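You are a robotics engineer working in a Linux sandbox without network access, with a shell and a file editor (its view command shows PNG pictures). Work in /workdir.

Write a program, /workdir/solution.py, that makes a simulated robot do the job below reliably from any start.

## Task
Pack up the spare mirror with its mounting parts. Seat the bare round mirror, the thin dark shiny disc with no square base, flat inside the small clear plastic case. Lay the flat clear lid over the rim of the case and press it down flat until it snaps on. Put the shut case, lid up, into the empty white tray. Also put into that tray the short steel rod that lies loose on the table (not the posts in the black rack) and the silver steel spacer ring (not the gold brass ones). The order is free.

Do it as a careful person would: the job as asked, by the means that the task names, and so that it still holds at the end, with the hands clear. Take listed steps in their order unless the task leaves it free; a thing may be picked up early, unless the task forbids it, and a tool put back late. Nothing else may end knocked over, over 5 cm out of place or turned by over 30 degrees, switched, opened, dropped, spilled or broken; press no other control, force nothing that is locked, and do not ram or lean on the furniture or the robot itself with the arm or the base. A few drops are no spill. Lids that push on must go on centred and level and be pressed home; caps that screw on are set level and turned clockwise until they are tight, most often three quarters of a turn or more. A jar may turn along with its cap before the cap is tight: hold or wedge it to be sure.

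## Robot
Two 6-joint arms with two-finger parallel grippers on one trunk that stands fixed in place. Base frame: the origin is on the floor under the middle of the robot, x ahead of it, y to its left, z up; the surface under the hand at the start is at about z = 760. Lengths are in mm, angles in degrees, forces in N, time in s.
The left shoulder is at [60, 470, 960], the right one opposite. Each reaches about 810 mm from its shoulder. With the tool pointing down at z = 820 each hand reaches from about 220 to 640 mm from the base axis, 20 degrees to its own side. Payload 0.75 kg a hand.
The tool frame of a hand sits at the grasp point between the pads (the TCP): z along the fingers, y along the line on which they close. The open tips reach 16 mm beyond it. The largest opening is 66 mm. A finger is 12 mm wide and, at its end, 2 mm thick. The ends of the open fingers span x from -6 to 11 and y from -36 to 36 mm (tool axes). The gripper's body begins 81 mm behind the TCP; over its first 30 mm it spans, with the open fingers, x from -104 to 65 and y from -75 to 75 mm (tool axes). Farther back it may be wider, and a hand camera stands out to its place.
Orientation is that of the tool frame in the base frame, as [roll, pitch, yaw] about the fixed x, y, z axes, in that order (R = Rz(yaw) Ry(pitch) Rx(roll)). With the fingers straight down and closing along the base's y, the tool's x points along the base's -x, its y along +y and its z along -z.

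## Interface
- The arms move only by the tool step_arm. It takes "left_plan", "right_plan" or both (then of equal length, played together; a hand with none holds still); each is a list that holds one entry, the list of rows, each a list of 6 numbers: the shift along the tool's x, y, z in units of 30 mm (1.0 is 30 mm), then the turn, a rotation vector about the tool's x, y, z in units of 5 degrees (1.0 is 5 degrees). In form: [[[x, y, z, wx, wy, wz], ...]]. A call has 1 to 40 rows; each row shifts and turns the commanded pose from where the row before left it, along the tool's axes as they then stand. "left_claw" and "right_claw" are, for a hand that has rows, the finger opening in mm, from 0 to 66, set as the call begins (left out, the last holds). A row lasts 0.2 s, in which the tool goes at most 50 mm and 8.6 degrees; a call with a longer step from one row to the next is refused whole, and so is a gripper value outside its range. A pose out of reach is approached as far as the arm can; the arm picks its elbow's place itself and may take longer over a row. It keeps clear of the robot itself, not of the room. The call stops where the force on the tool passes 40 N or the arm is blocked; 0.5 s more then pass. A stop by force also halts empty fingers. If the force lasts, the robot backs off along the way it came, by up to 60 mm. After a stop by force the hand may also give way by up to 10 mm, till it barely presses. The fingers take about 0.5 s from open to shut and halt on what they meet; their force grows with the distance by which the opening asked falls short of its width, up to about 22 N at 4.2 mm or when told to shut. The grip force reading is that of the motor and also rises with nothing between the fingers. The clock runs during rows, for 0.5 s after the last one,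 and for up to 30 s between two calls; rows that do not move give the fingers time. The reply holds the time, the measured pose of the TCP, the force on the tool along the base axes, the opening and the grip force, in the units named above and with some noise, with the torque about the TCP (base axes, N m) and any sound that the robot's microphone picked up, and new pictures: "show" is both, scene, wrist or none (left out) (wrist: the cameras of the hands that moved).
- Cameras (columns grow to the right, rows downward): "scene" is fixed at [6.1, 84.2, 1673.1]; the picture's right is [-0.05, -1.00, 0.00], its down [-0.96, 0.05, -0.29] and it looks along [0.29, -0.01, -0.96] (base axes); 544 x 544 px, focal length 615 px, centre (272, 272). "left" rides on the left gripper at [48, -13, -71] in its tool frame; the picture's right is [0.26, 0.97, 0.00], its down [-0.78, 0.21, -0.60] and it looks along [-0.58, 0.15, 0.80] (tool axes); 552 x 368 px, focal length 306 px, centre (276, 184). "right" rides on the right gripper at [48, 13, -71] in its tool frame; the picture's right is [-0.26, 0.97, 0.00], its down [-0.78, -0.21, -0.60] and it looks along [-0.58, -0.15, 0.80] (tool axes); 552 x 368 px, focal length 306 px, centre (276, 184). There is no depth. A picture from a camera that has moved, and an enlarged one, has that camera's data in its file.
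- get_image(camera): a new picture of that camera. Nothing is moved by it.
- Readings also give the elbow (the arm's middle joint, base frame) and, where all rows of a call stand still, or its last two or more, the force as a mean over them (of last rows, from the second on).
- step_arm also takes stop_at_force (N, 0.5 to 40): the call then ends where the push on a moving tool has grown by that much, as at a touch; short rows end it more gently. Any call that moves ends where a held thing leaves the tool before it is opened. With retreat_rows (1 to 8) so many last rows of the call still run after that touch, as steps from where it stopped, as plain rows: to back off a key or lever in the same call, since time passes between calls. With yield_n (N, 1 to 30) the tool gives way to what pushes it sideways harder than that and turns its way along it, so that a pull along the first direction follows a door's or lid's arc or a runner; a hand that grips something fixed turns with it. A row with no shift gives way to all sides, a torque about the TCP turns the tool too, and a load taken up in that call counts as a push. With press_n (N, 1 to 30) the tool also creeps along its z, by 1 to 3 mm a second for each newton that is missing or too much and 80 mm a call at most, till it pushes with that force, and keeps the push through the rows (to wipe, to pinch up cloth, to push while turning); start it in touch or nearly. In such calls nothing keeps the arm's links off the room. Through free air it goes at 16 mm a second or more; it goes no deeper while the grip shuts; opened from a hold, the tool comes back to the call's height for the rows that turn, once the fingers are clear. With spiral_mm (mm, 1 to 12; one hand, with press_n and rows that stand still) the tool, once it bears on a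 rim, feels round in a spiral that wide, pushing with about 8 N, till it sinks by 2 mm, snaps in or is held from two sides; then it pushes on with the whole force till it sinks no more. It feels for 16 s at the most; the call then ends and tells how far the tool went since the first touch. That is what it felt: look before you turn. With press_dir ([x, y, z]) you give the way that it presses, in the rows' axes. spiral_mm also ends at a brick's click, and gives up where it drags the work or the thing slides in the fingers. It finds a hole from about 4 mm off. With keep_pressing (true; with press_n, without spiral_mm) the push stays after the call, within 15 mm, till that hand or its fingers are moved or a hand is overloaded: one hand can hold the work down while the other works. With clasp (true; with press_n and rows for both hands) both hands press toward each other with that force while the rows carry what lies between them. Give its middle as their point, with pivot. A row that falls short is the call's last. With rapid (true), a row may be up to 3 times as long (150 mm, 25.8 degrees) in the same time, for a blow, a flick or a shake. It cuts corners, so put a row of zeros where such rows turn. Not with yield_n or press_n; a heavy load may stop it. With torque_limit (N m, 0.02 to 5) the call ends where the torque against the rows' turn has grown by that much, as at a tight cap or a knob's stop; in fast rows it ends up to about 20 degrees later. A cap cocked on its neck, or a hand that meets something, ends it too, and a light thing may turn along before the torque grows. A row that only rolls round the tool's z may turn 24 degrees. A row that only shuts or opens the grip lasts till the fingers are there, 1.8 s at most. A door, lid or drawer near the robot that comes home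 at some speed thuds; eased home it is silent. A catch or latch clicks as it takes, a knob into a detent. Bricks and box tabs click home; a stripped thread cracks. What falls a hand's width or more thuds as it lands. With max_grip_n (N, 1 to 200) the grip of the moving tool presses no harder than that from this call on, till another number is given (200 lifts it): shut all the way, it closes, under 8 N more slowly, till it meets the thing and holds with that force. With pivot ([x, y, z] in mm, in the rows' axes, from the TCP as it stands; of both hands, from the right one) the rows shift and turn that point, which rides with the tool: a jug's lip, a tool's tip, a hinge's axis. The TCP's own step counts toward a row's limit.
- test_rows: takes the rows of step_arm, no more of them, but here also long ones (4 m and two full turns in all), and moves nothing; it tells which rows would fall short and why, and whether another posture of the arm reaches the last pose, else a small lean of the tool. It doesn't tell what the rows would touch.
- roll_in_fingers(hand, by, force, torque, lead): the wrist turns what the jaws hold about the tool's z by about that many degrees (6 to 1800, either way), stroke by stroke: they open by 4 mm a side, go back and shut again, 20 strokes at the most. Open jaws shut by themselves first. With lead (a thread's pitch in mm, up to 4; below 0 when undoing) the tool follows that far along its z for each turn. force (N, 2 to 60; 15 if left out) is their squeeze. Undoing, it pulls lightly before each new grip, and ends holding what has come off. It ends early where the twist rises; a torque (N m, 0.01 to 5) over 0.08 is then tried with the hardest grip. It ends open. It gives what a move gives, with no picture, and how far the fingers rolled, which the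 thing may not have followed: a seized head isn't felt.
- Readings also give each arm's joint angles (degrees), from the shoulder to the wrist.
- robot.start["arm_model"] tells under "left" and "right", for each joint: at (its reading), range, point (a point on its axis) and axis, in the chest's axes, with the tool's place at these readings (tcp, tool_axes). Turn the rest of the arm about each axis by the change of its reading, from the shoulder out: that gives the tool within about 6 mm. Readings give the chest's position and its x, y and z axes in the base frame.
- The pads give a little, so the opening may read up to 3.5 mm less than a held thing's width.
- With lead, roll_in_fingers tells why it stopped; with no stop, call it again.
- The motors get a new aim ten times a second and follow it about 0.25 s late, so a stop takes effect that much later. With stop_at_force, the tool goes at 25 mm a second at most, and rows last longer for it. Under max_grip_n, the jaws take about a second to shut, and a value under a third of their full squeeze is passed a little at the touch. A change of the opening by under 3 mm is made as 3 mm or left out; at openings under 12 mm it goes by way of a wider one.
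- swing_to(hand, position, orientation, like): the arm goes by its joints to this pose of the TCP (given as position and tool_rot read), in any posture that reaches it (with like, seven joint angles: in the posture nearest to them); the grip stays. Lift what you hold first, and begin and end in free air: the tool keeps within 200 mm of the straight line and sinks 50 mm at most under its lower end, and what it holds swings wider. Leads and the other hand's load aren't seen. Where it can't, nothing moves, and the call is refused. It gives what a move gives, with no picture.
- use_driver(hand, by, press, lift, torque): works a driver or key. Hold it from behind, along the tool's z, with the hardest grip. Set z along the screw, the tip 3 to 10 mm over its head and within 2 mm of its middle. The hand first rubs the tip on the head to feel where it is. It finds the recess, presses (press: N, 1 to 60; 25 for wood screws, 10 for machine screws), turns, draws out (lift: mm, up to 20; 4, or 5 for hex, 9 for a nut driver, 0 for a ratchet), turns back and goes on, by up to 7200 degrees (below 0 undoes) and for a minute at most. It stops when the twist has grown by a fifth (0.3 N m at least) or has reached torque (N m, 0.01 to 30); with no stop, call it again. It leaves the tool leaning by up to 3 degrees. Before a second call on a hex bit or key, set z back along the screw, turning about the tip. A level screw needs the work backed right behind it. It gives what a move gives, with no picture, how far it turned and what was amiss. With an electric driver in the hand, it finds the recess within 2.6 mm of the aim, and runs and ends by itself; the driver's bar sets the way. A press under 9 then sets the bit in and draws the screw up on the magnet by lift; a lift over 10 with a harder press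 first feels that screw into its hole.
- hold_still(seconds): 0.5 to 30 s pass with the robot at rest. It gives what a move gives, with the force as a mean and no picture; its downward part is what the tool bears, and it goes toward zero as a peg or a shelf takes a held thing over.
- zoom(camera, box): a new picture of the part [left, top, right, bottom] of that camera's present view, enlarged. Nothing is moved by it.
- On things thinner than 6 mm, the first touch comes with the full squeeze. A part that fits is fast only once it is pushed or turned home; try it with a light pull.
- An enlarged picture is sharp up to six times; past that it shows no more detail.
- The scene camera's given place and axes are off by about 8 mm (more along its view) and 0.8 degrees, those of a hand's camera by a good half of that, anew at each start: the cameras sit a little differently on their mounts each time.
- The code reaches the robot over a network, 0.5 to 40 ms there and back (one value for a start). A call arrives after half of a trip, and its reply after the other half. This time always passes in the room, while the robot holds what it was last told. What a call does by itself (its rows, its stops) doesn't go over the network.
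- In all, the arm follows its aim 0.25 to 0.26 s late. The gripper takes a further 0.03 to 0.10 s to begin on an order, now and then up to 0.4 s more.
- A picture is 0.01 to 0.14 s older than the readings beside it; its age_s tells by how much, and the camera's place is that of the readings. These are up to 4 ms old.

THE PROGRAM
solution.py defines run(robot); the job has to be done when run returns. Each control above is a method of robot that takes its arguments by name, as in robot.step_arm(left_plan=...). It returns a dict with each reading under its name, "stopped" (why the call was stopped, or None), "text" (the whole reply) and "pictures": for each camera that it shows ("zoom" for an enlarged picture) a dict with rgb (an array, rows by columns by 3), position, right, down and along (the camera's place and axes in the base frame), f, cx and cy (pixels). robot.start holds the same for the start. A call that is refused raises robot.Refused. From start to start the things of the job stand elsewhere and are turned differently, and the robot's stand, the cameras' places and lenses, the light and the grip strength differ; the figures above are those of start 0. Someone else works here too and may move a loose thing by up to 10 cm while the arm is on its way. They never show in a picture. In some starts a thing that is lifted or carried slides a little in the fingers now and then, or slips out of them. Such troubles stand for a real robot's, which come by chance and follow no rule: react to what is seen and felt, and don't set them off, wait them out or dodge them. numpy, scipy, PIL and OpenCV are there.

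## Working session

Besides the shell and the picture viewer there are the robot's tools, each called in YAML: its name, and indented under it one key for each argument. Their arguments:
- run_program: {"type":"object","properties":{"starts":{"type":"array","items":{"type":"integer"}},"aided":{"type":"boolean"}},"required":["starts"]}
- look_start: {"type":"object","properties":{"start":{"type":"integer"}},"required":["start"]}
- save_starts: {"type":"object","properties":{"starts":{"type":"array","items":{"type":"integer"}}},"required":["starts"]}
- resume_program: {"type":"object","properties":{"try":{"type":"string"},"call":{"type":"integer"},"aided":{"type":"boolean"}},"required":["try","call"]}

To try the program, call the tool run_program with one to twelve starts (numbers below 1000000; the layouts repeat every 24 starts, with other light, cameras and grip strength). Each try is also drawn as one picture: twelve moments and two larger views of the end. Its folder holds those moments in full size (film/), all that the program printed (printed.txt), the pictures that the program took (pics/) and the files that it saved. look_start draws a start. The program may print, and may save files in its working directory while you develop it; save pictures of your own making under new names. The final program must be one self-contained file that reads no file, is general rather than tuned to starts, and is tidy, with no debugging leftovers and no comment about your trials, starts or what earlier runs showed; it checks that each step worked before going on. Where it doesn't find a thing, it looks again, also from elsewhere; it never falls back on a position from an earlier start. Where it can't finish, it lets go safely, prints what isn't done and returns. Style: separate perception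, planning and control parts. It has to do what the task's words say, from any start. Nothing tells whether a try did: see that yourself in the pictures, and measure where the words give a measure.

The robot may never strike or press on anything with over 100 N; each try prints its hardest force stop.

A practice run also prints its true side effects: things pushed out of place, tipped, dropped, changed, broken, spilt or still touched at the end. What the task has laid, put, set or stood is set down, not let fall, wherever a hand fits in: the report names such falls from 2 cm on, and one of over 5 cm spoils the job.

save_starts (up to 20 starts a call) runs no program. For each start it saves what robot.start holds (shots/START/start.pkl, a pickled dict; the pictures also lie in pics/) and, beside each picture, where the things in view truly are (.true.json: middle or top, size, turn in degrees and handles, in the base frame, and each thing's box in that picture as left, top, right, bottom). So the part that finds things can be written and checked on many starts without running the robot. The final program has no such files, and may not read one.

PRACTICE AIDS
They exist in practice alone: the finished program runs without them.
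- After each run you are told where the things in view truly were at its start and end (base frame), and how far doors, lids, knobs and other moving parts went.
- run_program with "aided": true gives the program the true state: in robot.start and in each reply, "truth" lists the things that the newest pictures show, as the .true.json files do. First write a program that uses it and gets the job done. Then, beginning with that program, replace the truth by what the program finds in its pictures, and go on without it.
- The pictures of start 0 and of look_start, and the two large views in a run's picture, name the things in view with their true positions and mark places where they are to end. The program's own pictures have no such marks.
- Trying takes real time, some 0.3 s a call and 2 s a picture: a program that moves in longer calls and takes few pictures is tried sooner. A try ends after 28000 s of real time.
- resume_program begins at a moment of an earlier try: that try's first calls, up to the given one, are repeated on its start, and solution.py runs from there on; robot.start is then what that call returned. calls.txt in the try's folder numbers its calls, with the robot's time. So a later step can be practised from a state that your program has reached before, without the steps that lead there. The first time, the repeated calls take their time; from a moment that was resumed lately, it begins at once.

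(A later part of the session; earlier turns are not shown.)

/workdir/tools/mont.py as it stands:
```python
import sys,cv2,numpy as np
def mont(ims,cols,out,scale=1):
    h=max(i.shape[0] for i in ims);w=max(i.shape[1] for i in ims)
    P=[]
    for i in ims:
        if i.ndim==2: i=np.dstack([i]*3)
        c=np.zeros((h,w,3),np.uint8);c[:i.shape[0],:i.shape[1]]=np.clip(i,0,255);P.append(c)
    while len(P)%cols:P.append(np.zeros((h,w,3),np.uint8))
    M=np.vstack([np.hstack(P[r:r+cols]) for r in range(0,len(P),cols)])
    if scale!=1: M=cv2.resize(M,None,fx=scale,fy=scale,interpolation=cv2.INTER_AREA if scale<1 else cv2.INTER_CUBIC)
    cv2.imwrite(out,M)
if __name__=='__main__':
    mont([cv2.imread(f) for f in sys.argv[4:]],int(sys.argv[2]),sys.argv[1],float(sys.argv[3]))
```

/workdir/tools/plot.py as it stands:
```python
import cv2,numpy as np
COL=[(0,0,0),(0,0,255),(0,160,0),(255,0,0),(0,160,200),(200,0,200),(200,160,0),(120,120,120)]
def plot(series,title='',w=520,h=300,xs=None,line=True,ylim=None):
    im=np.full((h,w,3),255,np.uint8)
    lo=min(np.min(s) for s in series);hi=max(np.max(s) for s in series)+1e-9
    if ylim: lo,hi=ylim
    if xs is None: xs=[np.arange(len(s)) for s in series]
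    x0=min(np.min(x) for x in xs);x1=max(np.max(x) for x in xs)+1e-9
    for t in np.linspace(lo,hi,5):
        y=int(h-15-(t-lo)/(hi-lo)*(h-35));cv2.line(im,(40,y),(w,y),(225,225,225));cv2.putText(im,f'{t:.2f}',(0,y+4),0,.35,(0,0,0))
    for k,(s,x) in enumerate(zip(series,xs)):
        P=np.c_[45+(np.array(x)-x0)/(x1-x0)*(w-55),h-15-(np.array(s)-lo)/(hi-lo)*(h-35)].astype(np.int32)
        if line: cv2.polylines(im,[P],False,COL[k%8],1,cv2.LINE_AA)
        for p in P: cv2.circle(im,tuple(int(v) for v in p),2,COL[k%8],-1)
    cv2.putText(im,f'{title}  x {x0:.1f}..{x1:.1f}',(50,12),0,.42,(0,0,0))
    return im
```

```bash
cd /workdir; ls -la . src exp tools runs v | head -150; wc -l src/*.py exp/*.py tools/*.py
```

```text
.:
total 56
drwxr-xr-x 10 agent agent  4096 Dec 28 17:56 .
drwxr-xr-x 22 root  root   4096 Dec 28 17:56 ..
drwxr-xr-x  2 agent agent  4096 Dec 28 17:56 exp
drwxr-xr-x  2 agent agent  4096 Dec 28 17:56 pics
drwxr-xr-x 18 agent agent  4096 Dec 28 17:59 runs
drwxr-xr-x 42 agent agent  4096 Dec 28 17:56 shots
-rw-r--r--  1 agent agent 12407 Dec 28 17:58 solution.py
drwxr-xr-x  2 agent agent  4096 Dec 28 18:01 src
drwxr-xr-x  3 agent agent  4096 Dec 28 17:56 start0
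drwxr-xr-x  2 agent agent  4096 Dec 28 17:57 tools
drwxr-xr-x  2 agent agent  4096 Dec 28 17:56 v

exp:
total 16
drwxr-xr-x  2 agent agent 4096 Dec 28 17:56 .
drwxr-xr-x 10 agent agent 4096 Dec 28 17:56 ..
-rw-r--r--  1 agent agent  716 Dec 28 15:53 ctl.py
-rw-r--r--  1 agent agent 2531 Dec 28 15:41 kin.py

runs:
total 72
drwxr-xr-x 18 agent agent 4096 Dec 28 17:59 .
drwxr-xr-x 10 agent agent 4096 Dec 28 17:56 ..
drwxr-xr-x  2 agent agent 4096 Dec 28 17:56 003_start0
drwxr-xr-x  2 agent agent 4096 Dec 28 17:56 004_start0
drwxr-xr-x  2 agent agent 4096 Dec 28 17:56 004_start1
drwxr-xr-x  2 agent agent 4096 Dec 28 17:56 005_start0
drwxr-xr-x  2 agent agent 4096 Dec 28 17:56 005_start4
drwxr-xr-x  2 agent agent 4096 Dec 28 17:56 006_start0
drwxr-xr-x  2 agent agent 4096 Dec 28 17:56 006_start4
drwxr-xr-x  2 agent agent 4096 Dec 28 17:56 007_start4
drwxr-xr-x  4 agent agent 4096 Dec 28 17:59 008_start12
drwxr-xr-x  4 agent agent 4096 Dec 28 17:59 008_start13
drwxr-xr-x  4 agent agent 4096 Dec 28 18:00 008_start15
drwxr-xr-x  4 agent agent 4096 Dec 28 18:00 008_start21
drwxr-xr-x  4 agent agent 4096 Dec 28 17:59 008_start22
drwxr-xr-x  4 agent agent 4096 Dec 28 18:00 008_start3
drwxr-xr-x  4 agent agent 4096 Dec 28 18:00 008_start5
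drwxr-xr-x  4 agent agent 4096 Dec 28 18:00 008_start7

src:
total 44
drwxr-xr-x  2 agent agent 4096 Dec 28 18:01 .
drwxr-xr-x 10 agent agent 4096 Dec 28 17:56 ..
-rw-r--r--  1 agent agent 1818 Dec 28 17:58 p0_head.py
-rw-r--r--  1 agent agent 6516 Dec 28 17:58 p1_view.py
-rw-r--r--  1 agent agent 7313 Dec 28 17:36 p2_board.py
-rw-r--r--  1 agent agent 4890 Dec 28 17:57 p3_edges.py
-rw-r--r--  1 agent agent 7932 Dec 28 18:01 p4_things.py

tools:
total 24
drwxr-xr-x  2 agent agent 4096 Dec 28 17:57 .
drwxr-xr-x 10 agent agent 4096 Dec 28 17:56 ..
-rw-r--r--  1 agent agent 1755 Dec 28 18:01 env.py
-rw-r--r--  1 agent agent  678 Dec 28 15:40 mont.py
-rw-r--r--  1 agent agent  998 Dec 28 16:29 plot.py
-rw-r--r--  1 agent agent  836 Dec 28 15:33 summ.py

v:
total 12972
drwxr-xr-x  2 agent agent    4096 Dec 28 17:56 .
drwxr-xr-x 10 agent agent    4096 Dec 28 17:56 ..
-rw-r--r--  1 agent agent 2352657 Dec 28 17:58 a.png
-rw-r--r--  1 agent agent 2197321 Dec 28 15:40 b.png
-rw-r--r--  1 agent agent 4394929 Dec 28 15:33 m0.png
-rw-r--r--  1 agent agent 4322469 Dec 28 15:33 m1.png
   71 src/p0_head.py
  132 src/p1_view.py
  137 src/p2_board.py
   95 src/p3_edges.py
  180 src/p4_things.py
   13 exp/ctl.py
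   57 exp/kin.py
   33 tools/env.py
   13 tools/mont.py
   16 tools/plot.py
   14 tools/summ.py
  761 total
```

```bash
cd /workdir; cat src/p0_head.py src/p1_view.py src/p2_board.py
```

```text
"""Pack the spare mirror in its case and put case, rod and spacer ring into the tray.

Lengths are in mm and angles in radians unless a name or comment says otherwise.
"""
import itertools
from dataclasses import dataclass, replace

import cv2
import numpy as np
from scipy import ndimage
from scipy.optimize import least_squares
from scipy.spatial import cKDTree
from scipy.spatial.transform import Rotation

TABLE = 760.0
HOLE_PITCH = 25.0
TILE = 290.0  # stretch of table in one enlargement
DEG = np.pi / 180


# --------------------------------------------------------------------------------------
# Geometry
# --------------------------------------------------------------------------------------

def rot(vector):
    return Rotation.from_rotvec(vector).as_matrix()


def rotvec(matrix):
    return Rotation.from_matrix(matrix).as_rotvec()


def rot_z(angle):
    c, s = np.cos(angle), np.sin(angle)
    return np.array([[c, -s, 0], [s, c, 0], [0, 0, 1.0]])


def pose(rotation, position):
    out = np.eye(4)
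    out[:3, :3], out[:3, 3] = rotation, position
    return out


def inverse(p):
    return pose(p[:3, :3].T, -p[:3, :3].T @ p[:3, 3])


def apply(p, points):
    return np.asarray(points, float) @ p[:3, :3].T + p[:3, 3]


def nudged(p, twist):
    """The pose shifted by twist[:3] and turned in place by twist[3:], both in outer axes."""
    return pose(rot(twist[3:]) @ p[:3, :3], p[:3, 3] + twist[:3])


def twist_between(a, b):
    return np.r_[b[:3, 3] - a[:3, 3], rotvec(b[:3, :3] @ a[:3, :3].T)]


def wrap(angle, period=2 * np.pi):
    return (angle + period / 2) % period - period / 2


def at_height(xy, z):
    xy = np.asarray(xy, float)
    return np.concatenate([xy, np.full(xy.shape[:-1] + (1,), float(z))], -1)


class Trouble(Exception):
    """A step did not work out as planned."""


# --------------------------------------------------------------------------------------
# Perception: pictures and the hole grid of the table
# --------------------------------------------------------------------------------------

class View:
    """A picture with its camera. `pose` has the picture's right, down and along as axes."""

    def __init__(self, picture):
        axes = np.column_stack([picture["right"], picture["down"], picture["along"]])
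        self.pose = pose(Rotation.from_matrix(axes).as_matrix(), picture["position"])
        self.f = float(picture["f"])
        self.centre = np.array([picture["cx"], picture["cy"]]) - 0.5
        self.rgb = np.asarray(picture["rgb"], np.float32)
        self.tone = np.log(self.rgb + 25)
        self.valid = np.ones(self.rgb.shape[:2], np.uint8)

    @property
    def eye(self):
        return self.pose[:3, 3]

    def project(self, points, camera=None):
        local = apply(inverse(self.pose if camera is None else camera), points)
        return self.centre + self.f * local[..., :2] / np.maximum(local[..., 2:], 1.0)

    def on_plane(self, pixels, z, camera=None):
        camera = self.pose if camera is None else camera
        rays = at_height((np.asarray(pixels, float) - self.centre) / self.f, 1) @ camera[:3, :3].T
        return camera[:2, 3] + rays[..., :2] * (z - camera[2, 3]) / np.minimum(rays[..., 2:], -1e-3)

    def pixels_per_mm(self, point):
        return self.f / np.maximum((np.asarray(point) - self.eye) @ self.pose[:3, 2], 1.0)

    def shows(self, pixels, margin=2):
        rows, cols = self.valid.shape
        u, v = np.rint(pixels[..., 0]).astype(int), np.rint(pixels[..., 1]).astype(int)
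        inside = (u >= margin) & (v >= margin) & (u < cols - margin) & (v < rows - margin)
        return inside & (self.valid[np.clip(v, 0, rows - 1), np.clip(u, 0, cols - 1)] > 0)

    def flatten(self, grid, z):
        """The picture as seen from straight above on the level z, and where it is valid."""
        pixels = self.project(at_height(grid.points(), z)).astype(np.float32)
        image = cv2.remap(self.rgb, pixels, None, cv2.INTER_LINEAR, borderMode=cv2.BORDER_REPLICATE)
        return image, self.shows(pixels)


class Grid:
    """A raster over the table: rows run along x, columns along y."""

    def __init__(self, low, high, step):
        self.low, self.step = np.array(low, float), step
        self.shape = tuple(np.ceil((np.array(high) - self.low) / step).astype(int))

    def points(self):
        return self.place(np.moveaxis(np.indices(self.shape), 0, -1))

    def place(self, index):
        return self.low + self.step * np.asarray(index, float)

    def index(self, xy):
        return (np.asarray(xy, float) - self.low) / self.step


def blur(image, sigma):
    return cv2.GaussianBlur(image, (0, 0), sigma)


def disc(radius):
    size = 2 * int(round(radius)) + 1
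    return cv2.getStructuringElement(cv2.MORPH_ELLIPSE, (size, size))


def find_holes(view, grid):
    """Pixels and looks (small patches) of the tapped holes that a view shows on the grid."""
    image, valid = view.flatten(grid, TABLE)
    grey = blur(np.log(image[..., :2].mean(2) + 8), 0.7 / grid.step)
    bright = cv2.morphologyEx(grey, cv2.MORPH_CLOSE, disc(7 / grid.step))
    depth = bright - grey
    smooth = blur(depth, 1.5 / grid.step)
    reach = int(round(6 / grid.step))
    usable = cv2.erode(valid.astype(np.uint8), disc(reach + 1), borderValue=0) > 0
    peaks = (smooth == cv2.dilate(smooth, disc(9 / grid.step))) & (smooth > 0.18)
    offsets = np.moveaxis(np.indices((2 * reach + 1,) * 2), 0, -1) - reach
    places = []
    for i, j in np.argwhere(peaks & usable & (bright > np.log(40))):
        patch = depth[i - reach:i + reach + 1, j - reach:j + reach + 1]
        weight = np.maximum(patch - 0.55 * smooth[i, j], 0)
        middle = np.tensordot(weight, offsets, 2) / weight.sum()
        area = np.count_nonzero(weight) * grid.step ** 2
        if area < 85 and np.abs(middle).max() * grid.step < 2:
            places.append(grid.place(middle + (i, j)))
    places = np.reshape(places, (-1, 2))
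    around = Grid((-4.5, -4.5), (4.6, 4.6), 1.5).points().reshape(-1, 2)
    looks = ndimage.map_coordinates(depth, grid.index(places[:, None] + around).T, order=1).T
    return view.project(at_height(places, TABLE)), looks / (looks.mean(1, keepdims=True) + 0.15)


def photograph(robot, places, camera=None):
    """A scene view that is pieced together from enlargements over these places of the table."""
    whole = robot.get_image(camera="scene")["pictures"]["scene"]
    view = View(whole)
    view.pose = view.pose if camera is None else camera
    rows, cols = view.valid.shape
    points = at_height(places, TABLE + 10)
    side = int(min(rows, cols, TILE * np.median(view.pixels_per_mm(points))))
    scale = cols / side
    rgb = cv2.resize(view.rgb, None, fx=scale, fy=scale, interpolation=cv2.INTER_CUBIC)
    centre = scale * np.array([whole["cx"], whole["cy"]])
    pixels = view.project(points)
    pixels = pixels[view.shows(pixels, 4)]
    corners = np.stack(np.meshgrid(np.linspace(0, cols - side, 40), np.linspace(0, rows - side, 40)),
                       -1).reshape(-1, 2).astype(int)
    while len(pixels):
        spare = side / 2 - 2 - np.abs(pixels - corners[:, None] - side / 2).max(2)
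        outermost = np.linalg.norm(pixels - pixels.mean(0), axis=1).argmax()
        gain = ((spare >= 0) * (1 + 0.01 * np.sqrt(np.abs(spare)))).sum(1)
        best = (gain * (spare[:, outermost] >= 0)).argmax()
        left, top = (int(x) for x in corners[best])
        tile = robot.zoom(camera="scene", box=[left, top, left + side, top + side])["pictures"]["zoom"]
        ratio = scale * whole["f"] / tile["f"]
        shift = centre - 0.5 - ratio * (np.array([tile["cx"], tile["cy"]]) - 0.5)
        matrix, size = np.column_stack([ratio * np.eye(2), shift]), rgb.shape[1::-1]
        inner = np.pad(np.ones(np.subtract(tile["rgb"].shape[:2], 10), np.float32), 5)
        share = blur(cv2.warpAffine(inner, matrix, size), 1.5)[..., None]
        rgb += share * (cv2.warpAffine(np.float32(tile["rgb"]), matrix, size, flags=cv2.INTER_CUBIC,
                                       borderMode=cv2.BORDER_REPLICATE) - rgb)
        pixels = pixels[(spare[best] < 0) & (np.arange(len(pixels)) != outermost)]
    sharp = View({**whole, "rgb": np.clip(rgb, 0, 255), "f": scale * whole["f"],
                  "cx": centre[0], "cy": centre[1]})
    sharp.pose = view.pose
    return sharp


def gauss_newton(residuals, start, steps, rounds=3):
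    """Least squares with numeric derivatives. Returns the solution and its covariance."""
    x = np.array(start, float)
    for _ in range(rounds):
        r = residuals(x)
        jac = np.column_stack([(residuals(x + d) - r) / d.sum() for d in np.diag(steps)])
        cov = np.linalg.inv(jac.T @ jac)
        x -= cov @ (jac.T @ r)
    return x, cov


TWIST_STEPS = np.r_[[1e-2] * 3, [1e-4] * 3]


class Board:
    """The table's hole grid, mapped by the scene camera; it locates the hand cameras."""

    def __init__(self, views, grid):
        """Maps the holes, and corrects the given views, which all share one camera."""
        found = [find_holes(view, grid) for view in views]
        seen = np.vstack([view.on_plane(pixels, TABLE) for view, (pixels, _) in zip(views, found)])
        looks = np.vstack([look for _, look in found])
        if len(seen) < 40:
            raise Trouble("the scene camera does not show the table's holes")
        links = seen[cKDTree(seen).query_pairs(1.1 * HOLE_PITCH, output_type="ndarray")]
        links = (links[:, 0] - links[:, 1]) @ [1, 1j]
        turn = np.angle((links[np.abs(links) > 0.9 * HOLE_PITCH] ** 4).sum()) / 4
        self.axes, self.origin = HOLE_PITCH * rot_z(turn)[:2, :2], np.zeros(2)
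        self.holes, self.no_look = {}, np.full(looks.shape[1], np.nan)
        middle = np.median(seen, 0)
        self.origin = self._phase(seen[np.linalg.norm(seen - middle, axis=1) < 90])
        first, pixels = views[0], views[0].project(at_height(seen, TABLE))
        camera, good, _ = self._fit(first, pixels, first.pose, middle, (90, 160, 260, 700, 700))
        drift = (first.on_plane(pixels[good], TABLE, camera) - seen[good]).mean(0)
        shift = 0.3 * drift + 0.7 * (camera[:2, 3] - first.eye[:2])
        self.origin = self.origin - shift
        self.scene_pose = nudged(camera, np.r_[-shift, 0, 0, 0, 0])
        places = first.on_plane(pixels[good], TABLE, self.scene_pose)
        for view in views:
            view.pose = self.scene_pose
        groups = {}
        for node, place, look in zip(self._nodes(places), places, looks[good]):
            groups.setdefault(tuple(node), []).append([*place, *look])
        self.holes = {node: np.mean(group, 0) for node, group in groups.items()}

    def _lattice(self, places):
        return (places - self.origin) @ self.axes / HOLE_PITCH ** 2

    def _nodes(self, places):
        return np.rint(self._lattice(places)).astype(int)

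    def _phase(self, places):
        """The common offset of these places from the grid."""
        turns = np.exp(2j * np.pi * self._lattice(places)).sum(0)
        return self.axes @ (np.angle(turns) / (2 * np.pi))

    def _mapped(self, places):
        """Place and look of the hole nearest to each place; the look is NaN if unmapped."""
        return np.array([self.holes[node] if node in self.holes
                         else np.r_[self.origin + self.axes @ node, self.no_look]
                         for node in map(tuple, self._nodes(places))])

    def _fit(self, view, pixels, camera, seed, radii):
        """Fits the camera to the holes, growing outward from the seed."""
        start, good, spread = camera, np.zeros(len(pixels), bool), np.full(6, np.inf)
        prior = np.r_[[8.0] * 3, [4 * DEG] * 3]
        twist = np.zeros(6)
        for k, radius in enumerate(radii):
            places = view.on_plane(pixels, TABLE, camera)
            mapped = self._mapped(places)
            miss = np.linalg.norm(places - mapped[:, :2], axis=1)
            last = k >= len(radii) - 2
            good = (np.linalg.norm(places - seed, axis=1) < radius) & (miss < (3 if last else 6))
            if good.sum() < 3:
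                break
            slant = np.linalg.norm(at_height(places, TABLE) - camera[:3, 3], axis=1)
            sigma = np.hypot(np.where(np.isnan(mapped[:, 2]), 0.9, 0.25),
                             0.3 * slant ** 2 / (view.f * (camera[2, 3] - TABLE)))
            sigma = np.hypot(sigma, miss * (0.6 if last else 0.3))[good, None]

            def residuals(x):
                seen = view.on_plane(pixels[good], TABLE, nudged(start, x))
                return np.r_[((seen - mapped[good, :2]) / sigma).ravel(), x / prior]

            twist, cov = gauss_newton(residuals, twist, TWIST_STEPS, 2)
            camera, spread = nudged(start, twist), np.sqrt(np.diag(cov))
        return camera, good, spread

    def locate(self, view, doubt):
        """Corrects a hand view's pose, whose place is good to about `doubt`. True on success."""
        ahead = view.pose[:2, 2] / np.linalg.norm(view.pose[:2, 2])
        height = view.eye[2] - TABLE
        middle, half = view.eye[:2] + 0.9 * height * ahead, 60 + 1.1 * height
        pixels, looks = find_holes(view, Grid(middle - half, middle + half, 0.75))
        if len(pixels) < 8:
            return False
        seen = view.on_plane(pixels, TABLE)
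        fits = []
        for forward, side in ((0.4, 0), (0.9, 0), (0.3, -0.5), (0.3, 0.5)):
            spot = view.eye[:2] + height * (forward * ahead + side * ahead[::-1] * (-1, 1))
            near = seen[np.argsort(np.linalg.norm(seen - spot, axis=1))[:9]]
            camera = nudged(view.pose, np.r_[-self._phase(near), 0, 0, 0, 0])
            fits.append(self._fit(view, pixels, camera, near.mean(0), (50, 80, 120, 200, 400)))
            if fits[-1][1].mean() > 0.75:
                break
        camera, good, _ = max(fits, key=lambda fit: fit[1].sum())
        if good.sum() < max(8, 0.4 * len(good)):
            return False
        camera = self._right_cell(view, pixels[good], looks[good], camera, doubt)
        camera, good, spread = self._fit(view, pixels, camera, middle, (400, 400, 400))
        twist = twist_between(view.pose, camera)
        view.info = (len(good), int(good.sum()), spread, np.median(np.linalg.norm(view.on_plane(pixels[good], TABLE, camera) - self._mapped(view.on_plane(pixels[good], TABLE, camera))[:, :2], axis=1)), pixels, good)  # DEV
        if (good.sum() < 8 or spread[3:].max() > 0.6 * DEG or np.linalg.norm(twist[3:]) > 12 * DEG
                or np.linalg.norm(twist[:3]) > 4 * doubt):
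            return False
        view.pose = camera
        return True

    def _right_cell(self, view, pixels, looks, camera, doubt):
        """Of the poses that differ by whole pitches, the one whose holes look as mapped."""
        places = view.on_plane(pixels, TABLE, camera)
        best, best_score = camera, -np.inf
        for cell in itertools.product((-2, -1, 0, 1, 2), repeat=2):
            shift = self.axes @ cell
            mapped = self._mapped(places + shift)[:, 2:]
            known = ~np.isnan(mapped[:, 0])
            score = -0.5 * np.sum((camera[:2, 3] + shift - view.eye[:2]) ** 2) / doubt ** 2
            if known.sum() >= 8:
                a, b = (x[known] - x[known].mean(0) for x in (mapped, looks))
                likeness = np.corrcoef(a.ravel(), b.ravel())[0, 1]
                score += min(known.sum(), 40) * max(likeness, 0) ** 2
                view.like = sorted(getattr(view, "like", []) + [round(float(likeness), 2)])[-3:]  # DEV
            if score > best_score:
                best, best_score = nudged(camera, np.r_[shift, 0, 0, 0, 0]), score
        return best
```

```bash
cd /workdir; cat src/p3_edges.py src/p4_things.py; cat tools/env.py; cat exp/kin.py
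```

```text
# --------------------------------------------------------------------------------------
# Perception: fitting wire models to edges
# --------------------------------------------------------------------------------------
# A wire is an array of short 3D strokes, shaped (n, 2, 3), along the edges of a thing.

def strokes(corners, spacing):
    """A wire along a polyline."""
    corners = np.asarray(corners, float)
    along = np.r_[0, np.cumsum(np.linalg.norm(np.diff(corners, axis=0), axis=1))]
    count = max(1, int(round(along[-1] / spacing)))
    at = (np.arange(count)[:, None] + [0.4, 0.6]) * along[-1] / count
    return np.stack([np.interp(at, along, corners[:, k]) for k in range(3)], -1)


def edge_profiles(view, wire, reach):
    """Crisp-edge strength across each stroke, with the strokes' pixels and normals."""
    ends = view.project(wire)
    middle, tangent = ends.mean(1), ends[:, 1] - ends[:, 0]
    tangent /= np.linalg.norm(tangent, axis=1, keepdims=True) + 1e-9
    normal = tangent[:, ::-1] * (1, -1)
    offsets = np.arange(-reach - 4, reach + 4.1, 0.5)
    pixels = middle[:, None] + offsets[:, None] * normal[:, None]
    tone = np.mean([cv2.remap(view.tone, (pixels + k * tangent[:, None]).astype(np.float32), None,
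                              cv2.INTER_LINEAR, borderMode=cv2.BORDER_REPLICATE)
                    for k in (-2, -1, 0, 1, 2)], 0)
    fine, coarse = (ndimage.gaussian_filter1d(tone, s, axis=1, order=1) for s in (1.2, 4.0))
    strength = np.linalg.norm(fine, axis=2) - np.linalg.norm(coarse, axis=2)
    shown = view.shows(pixels)
    return middle, normal, offsets, np.maximum(2 * strength, 0) * shown, shown[:, len(offsets) // 2]


def fit_wire(views, wire_of, start, doubt, slack=1.5):
    """Moves a wire model onto the edges, which lie within about `slack` mm of it.

    `wire_of(values, view)` builds the wire; `doubt` is how far each value may be off.
    Returns the values and the share of the visible wire that lies on an edge.
    """
    start, doubt = np.array(start, float), np.array(doubt, float)
    values, support = start.copy(), 0.0
    for widths in ((1.0, 0.8, 0.6, 0.45), (0.35, 0.25, 0.15, 0.0, 0.0)):
        base, terms = values.copy(), []
        for view in views:
            wire = wire_of(base, view)
            span = slack * float(view.pixels_per_mm(wire.mean((0, 1))))
            middle, normal, offsets, strength, shown = edge_profiles(
                view, wire, np.ceil(2 * span * widths[0]))
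            jac = np.column_stack([
                ((view.project(wire_of(base + d, view)).mean(1) - middle) * normal).sum(1) / d.sum()
                for d in np.diag(doubt * 1e-3)])
            peaks = strength >= ndimage.maximum_filter1d(strength, 3, axis=1)
            peaks = ndimage.maximum_filter1d(peaks, 3, axis=1)
            power = peaks * strength ** 2 / (ndimage.maximum_filter1d(strength, 5, axis=1) ** 1.5
                                             * 0.2 + 0.015 ** 2)
            terms.append((jac[shown], offsets, power[shown], strength[shown], span))
        for width in widths:
            lhs, rhs, hits = np.diag(doubt ** -2), (start - base) / doubt ** 2, []
            for jac, offsets, power, strength, span in terms:
                sigma = max(width * span, 0.9)
                miss = offsets - (jac @ (values - base))[:, None]
                pull = power * np.exp(-0.5 * (miss / sigma) ** 2)
                total = pull.sum(1) + 1e-9
                weight = total / (total + 0.7) / sigma ** 2
                lhs += jac.T @ (jac * weight[:, None])
                rhs += jac.T @ (weight * (pull @ offsets) / total)
                hits.append(np.minimum((strength * (np.abs(miss) < 1.0)).max(1) / 0.02, 1))
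            values = base + np.linalg.solve(lhs, rhs)
            hits = np.concatenate(hits)
            support = hits.sum() / max(len(hits), 12)
    return values, support


def box_wire(length, width, z, corner, spacing=2.0):
    """The four straight sides of a rounded rectangle, running anticlockwise."""
    a, b = length / 2, width / 2
    c, d = a - corner, b - corner
    sides = (((a, -d), (a, d)), ((c, b), (-c, b)), ((-a, d), (-a, -d)), ((-c, -b), (c, -b)))
    return np.concatenate([strokes(at_height(side, z), spacing) for side in sides])


def circle_wire(radius, z, count=40):
    angles = (np.arange(count)[:, None] + [0.4, 0.6]) * 2 * np.pi / count
    return at_height(radius * np.stack([np.cos(angles), np.sin(angles)], -1), z)


def sideways(wire, eye):
    """Unit vectors across each stroke as the eye sees it; outward on an anticlockwise wire."""
    across = np.cross(wire[:, 1] - wire[:, 0], eye - wire[:, 0])
    return (across / np.linalg.norm(across, axis=1, keepdims=True))[:, None]


def faces(wire, eye):
    """Where the upright wall under an anticlockwise wire faces the eye."""
    return sideways(wire, eye)[:, 0, 2] < 0


# --------------------------------------------------------------------------------------
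# Perception: the things of the job
# --------------------------------------------------------------------------------------

@dataclass(frozen=True)
class Kind:
    """Shape of a thing. Its frame has the origin under its middle and x along its length."""
    name: str
    length: float
    width: float
    height: float
    round: bool = False


MIRROR = Kind("mirror", 25.4, 25.4, 6.0, round=True)
SPACER = Kind("spacer ring", 25.0, 25.0, 11.0, round=True)
ROD = Kind("rod", 50.0, 12.7, 12.7)
LID = Kind("lid", 72.0, 52.0, 7.0)
CASE = Kind("case", 70.0, 50.0, 22.0)
TRAY = Kind("tray", 150.0, 110.0, 18.0)
SPACER_BORE = 6.6
RIB_HEIGHT = 4.0  # the lid's plate stands on two ribs, which go into the case
WALL = {CASE: 3.0, TRAY: 2.0}


def wire_of(kind, eye):
    """The edges of a thing as an eye sees them, both in the thing's frame."""
    if kind.round:
        top = circle_wire(kind.width / 2, kind.height - 0.4)
        foot = (top * (1, 1, 0) + (0, 0, 0.4))[faces(top, eye)]
        parts = [top, foot]
        if kind is SPACER:
            parts.append(circle_wire(SPACER_BORE / 2, kind.height, 12))
    elif kind is ROD:
        radius, half = kind.width / 2, kind.length / 2
        axis = strokes([[1 - half, 0, radius], [half - 1, 0, radius]], 2.0)
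        parts = [axis + side * radius * sideways(axis, eye) for side in (-1, 1)]
        for side in (-1, 1):
            end = circle_wire(radius - 0.3, 0, 24)[..., [2, 0, 1]] + (side * half, 0, radius)
            outward = np.abs(sideways(end, eye)[:, 0, 0]) > 0.6
            lit = ((end[:, 0] - (side * half, 0, radius)) * (eye - end[:, 0])).sum(1) > 0
            parts.append(end[outward & (lit != (side * eye[0] > half))])
    elif kind is LID:
        top = box_wire(kind.length, kind.width, kind.height - 0.4, 2)
        parts = [top - faces(top, eye)[:, None, None] * (0, 0, kind.height - 0.8 - RIB_HEIGHT)]
    else:
        wall, corner = WALL[kind], 0.07 * kind.length
        rim = box_wire(kind.length - wall, kind.width - wall, kind.height - wall / 2, corner,
                       kind.length / 35)
        foot = box_wire(kind.length - wall, kind.width - wall, 0, corner, kind.length / 35)
        foot = foot + wall / 2 * sideways(foot, np.array([0, 0, 1e6]))
        across = wall / 2 * sideways(rim, eye)
        parts = [np.where(faces(foot, eye)[:, None, None], foot, rim + across), rim - across]
    return np.concatenate(parts)


def top_outline(kind):
    """The level outline by which a thing is searched for."""
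    if kind.round:
        return circle_wire(kind.width / 2, kind.height, 36)
    if kind is ROD:
        return box_wire(kind.length, kind.width, kind.height / 2, 2, 3.0)
    inset = WALL.get(kind, 0)
    return box_wire(kind.length - inset, kind.width - inset, kind.height - inset / 2,
                    0.05 * kind.length, kind.length / 14)


@dataclass
class Thing:
    kind: Kind
    pose: np.ndarray
    support: float = 1.0  # share of its edges that were seen

    @property
    def xy(self):
        return self.pose[:2, 3]

    @property
    def yaw(self):
        return float(np.arctan2(self.pose[1, 0], self.pose[0, 0]))

    def wire(self, view):
        return wire_of(self.kind, apply(inverse(self.pose), view.eye))

    def distance(self, xy):
        """How far places lie outside its footprint; negative inside."""
        local = np.abs((np.asarray(xy) - self.xy) @ rot_z(self.yaw)[:2, :2])
        if self.kind.round:
            return np.linalg.norm(local, axis=-1) - self.kind.width / 2
        over = local - (self.kind.length / 2, self.kind.width / 2)
        return np.linalg.norm(np.maximum(over, 0), axis=-1) + np.minimum(over.max(-1), 0)


def lying(kind, xy, yaw, foot=TABLE):
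    return Thing(kind, pose(rot_z(yaw), [xy[0], xy[1], foot]))


FLAT = (2.0, 2.0, 0.05, 1e-4, 1e-4, 3 * DEG)  # doubt of a thing that lies on a known level


def refine(thing, view, doubt=FLAT, slack=1.5):
    """The thing, moved onto its edges in the view. `doubt` is along and about its own axes."""
    wire, doubt = thing.wire(view), np.array(doubt)
    if thing.kind.round:
        doubt[5] = 1e-4

    def placed(values):
        return thing.pose @ pose(rot(values[3:]), values[:3])

    values, support = fit_wire([view], lambda values, _: apply(placed(values), wire),
                               np.zeros(6), doubt, slack)
    return Thing(thing.kind, placed(values), support)


class EdgeMap:
    """Crisp edges of a view by direction, on one level, for searching outlines.

    The table's texture is soft, so crisp edges stand out even where a clear part is faint.
    """
    DIRECTIONS = 18

    def __init__(self, view, low, high, level):
        self.view, self.level, self.grid = view, level, Grid(low, high, 1.0)
        rows, cols = self.grid.shape
        fine_grid = Grid(self.grid.low - 0.25, self.grid.low - 0.3 + (rows, cols), 0.5)
        image, valid = view.flatten(fine_grid, level)
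        tone = np.log(image + 25)
        slopes = [[cv2.Sobel(blur(tone, sigma), cv2.CV_32F, dx, 1 - dx, ksize=1) / 2
                   for dx in (0, 1)] for sigma in (0.6, 2.0)]
        strengths = []
        for angle in np.arange(self.DIRECTIONS) * np.pi / self.DIRECTIONS:
            c, s = float(np.cos(angle)), float(np.sin(angle))
            line = np.zeros((9, 9), np.float32)
            for t in range(-4, 5):
                line[4 + round(-s * t), 4 + round(c * t)] += 1 / 9
            fine, coarse = (cv2.filter2D(cv2.addWeighted(a, c, b, s, 0), -1, line) for a, b in slopes)
            ones = np.ones((1, 3), np.float32)
            crisp = (np.sqrt(cv2.transform(fine * fine, ones))
                     - 1.3 * np.sqrt(cv2.transform(coarse * coarse, ones)))
            strengths.append(np.maximum(crisp, 0) * valid)
        floor = 0.008 + 1.5 * blur(np.mean(strengths, 0), 5)
        self.edges = []
        for strength in strengths:
            share = cv2.dilate(strength ** 2 / (strength ** 2 + floor ** 2), np.ones((3, 3)))
            self.edges.append(cv2.resize(share, (cols, rows), interpolation=cv2.INTER_AREA))
        self.valid = cv2.resize(np.float32(valid), (cols, rows), interpolation=cv2.INTER_AREA)

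    def search(self, kind, foot=TABLE, yaws=None, count=6):
        """The best few places for the outline of this kind."""
        outline, eye = top_outline(kind), self.view.eye
        top = foot + outline[0, 0, 2]
        scale = (eye[2] - self.level) / (eye[2] - top)
        if kind.round:
            yaws = [0.0]
        elif yaws is None:
            yaws = np.arange(0, np.pi, 3.0 / kind.length)
        pad = int(kind.length * scale)
        rows, cols = self.grid.shape
        layers = [np.pad(edge + 0.35 * (1 - self.valid), pad, constant_values=0.2)
                  for edge in self.edges]
        best, best_yaw = np.zeros((rows, cols), np.float32), np.zeros((rows, cols), np.float32)
        for yaw in yaws:
            turned = scale * outline[..., :2] @ rot_z(yaw)[:2, :2].T
            normals = np.angle((turned[:, 1] - turned[:, 0]) @ [1, 1j]) + np.pi / 2
            total = np.zeros((rows, cols), np.float32)
            for (i, j), k in zip(np.rint(turned.mean(1)).astype(int) + pad,
                                 np.rint(normals * self.DIRECTIONS / np.pi).astype(int)):
                total += layers[k % self.DIRECTIONS][i:i + rows, j:j + cols]
            best_yaw[total > best] = yaw
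            best = np.maximum(best, total)
        found = []
        for _ in range(count):
            i, j = np.unravel_index(best.argmax(), best.shape)
            xy = eye[:2] + (self.grid.place((i, j)) - eye[:2]) / scale
            found.append(replace(lying(kind, xy, best_yaw[i, j], foot),
                                 support=best[i, j] / len(outline)))
            cv2.circle(best, (int(j), int(i)), 4, 0, -1)
        return found
import glob,sys,pickle,json,time
sys.path.insert(0,'/workdir/tools')
from plot import plot
from mont import mont
for _f in sorted(glob.glob('/workdir/src/p*.py')): exec(compile(open(_f).read(),_f,'exec'))
np.set_printoptions(precision=2,suppress=True,linewidth=200)
def bgr(im): return np.ascontiguousarray(np.clip(im,0,255).astype(np.uint8)[...,::-1])
def dots(im,P,col=(0,255,0),r=1):
    for p in np.reshape(P,(-1,2)):
        if np.all(np.abs(p)<5000): cv2.circle(im,(int(round(p[0]*8)),int(round(p[1]*8))),int(r*8),col,-1,cv2.LINE_AA,3)
    return im
def read_pose(r,h): return pose(Rotation.from_euler('xyz',r[h+'_tool_rot'],degrees=True).as_matrix(),r[h+'_position'])
def crop(v,wire,size=340,pad=1.25,gamma=True,col=(0,255,0)):
    px=v.project(wire).mean(1);c=(px.min(0)+px.max(0))/2;h=max((px.max(0)-px.min(0)).max()/2*pad,10)
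    k=size/(2*h);M=np.array([[k,0,size/2-k*c[0]],[0,k,size/2-k*c[1]]])
    im=cv2.warpAffine(v.rgb,M,(size,size),flags=cv2.INTER_CUBIC)
    if gamma:
        lo,hi=np.percentile(im,[1,99.5]);im=(im-lo*.7)/(hi-lo*.7+1)*255
    return dots(bgr(im),px@M[:,:2].T+M[:,2],col,r=1)
NAMES={'round mirror':'MIRROR','clear optics case':'CASE','optics case lid':'LID','steel post':'ROD','steel spacer':'SPACER','drying tray':'TRAY'}
def truths(lst):
    out={}
    for e in lst:
        if 'centre' in e and e['name'] in NAMES:
            k=globals()[NAMES[e['name']]];out[k]=lying(k,e['centre'][:2],(e['yaw']+(90 if k is ROD else 0))*DEG,e['foot_top_z'][0])
    return out
def layout(n):
    out={}
    for m in (n%24,n%24+24):
        for c in('scene','left','right'):
            try: out.update(truths(json.load(open(f'/workdir/shots/{m}/pics/000_{c}.true.json'))['things']))
            except OSError: pass
    return out
import numpy as np, pickle, time
from scipy.spatial.transform import Rotation as Rot
def rot(v): return Rot.from_rotvec(v).as_matrix()
def rotvec(R): return Rot.from_matrix(R).as_rotvec()
def pose(R,p):
    T=np.eye(4);T[:3,:3]=R;T[:3,3]=p;return T
def read_pose(r,h): return pose(Rot.from_euler('xyz',r[h+'_tool_rot'],degrees=True).as_matrix(),r[h+'_position'])
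def down(yaw): return Rot.from_euler('xyz',[180,0,180+yaw],degrees=True).as_matrix()
J=[0,1,3,4,5,6]
class Chain:
    def __init__(s,start,h):
        m=start['arm_model'][h]
        A=np.array(start['chest axes']).T; o=np.array(start['chest position'])
        s.at=np.radians(m['at'])[J]; s.lim=np.radians(m['range'])[J]
        s.pt=np.array(m['point'])[J]@A.T+o
        ax=np.array(m['axis'])[J]@A.T; s.ax=ax/np.linalg.norm(ax,axis=1)[:,None]
        s.T0=pose(Rot.from_matrix(A@np.array(m['tool_axes']).T).as_matrix(),A@m['tcp']+o)
    def fk(s,q,jac=False):
        T=np.eye(4);ax=[];pt=[]
        for a,p,d in zip(s.ax,s.pt,q-s.at):
            ax.append(T[:3,:3]@a);pt.append(T[:3,:3]@p+T[:3,3])
            R=rot(a*d);T=T@pose(R,p-R@p)
        T=T@s.T0
        if not jac: return T
        ax=np.array(ax);pt=np.array(pt)
        return T,np.hstack([np.cross(ax,T[:3,3]-pt),ax]).T
    def ik(s,T,q):
        q=np.array(q,float)
        for i in range(60):
            F,Jc=s.fk(q,True)
            e=np.r_[T[:3,3]-F[:3,3],rotvec(T[:3,:3]@F[:3,:3].T)]
            d=np.linalg.lstsq(Jc,e,rcond=None)[0]
            m=np.abs(d).max()
            q+=d*min(1,0.25/max(m,1e-12))
            if m<1e-7:break
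        return q
class Arm:
    def __init__(s,robot,h,log):
        s.r=robot;s.h=h;s.T=read_pose(robot.start,h);s.c=Chain(robot.start,h);s.log=log;s.q=s.c.at.copy()
    def rows(s,Ts):
        out=[]
        for T in Ts:
            D=np.linalg.inv(s.T)@T
            out.append([float(x) for x in np.r_[D[:3,3]/30,np.degrees(rotvec(D[:3,:3]))/5]]);s.T=T
        return out
    def send(s,Ts,tag='',**kw):
        r=s.r.step_arm(**{s.h+'_plan':[s.rows(Ts)]},**kw)
        s.log.append(dict(h=s.h,cmd=s.T.copy(),r=r,tag=tag,kw=kw))
        return r
    def go(s,p,R,step=30,hold=0,**kw):
        p=np.array(p,float);p0=s.T[:3,3];R0=s.T[:3,:3]
        rv=rotvec(R0.T@R)
        n=int(max(1,np.ceil(np.linalg.norm(p-p0)/step),np.ceil(np.degrees(np.linalg.norm(rv))/7)))
        Ts=[pose(R0@rot(rv*k/n),p0+(p-p0)*k/n) for k in range(1,n+1)]
        r=s.send(Ts+[Ts[-1]]*hold,**kw)
        s.q=s.c.ik(s.T,np.radians(r[s.h+'_joint angles'])[J])
        return r
```

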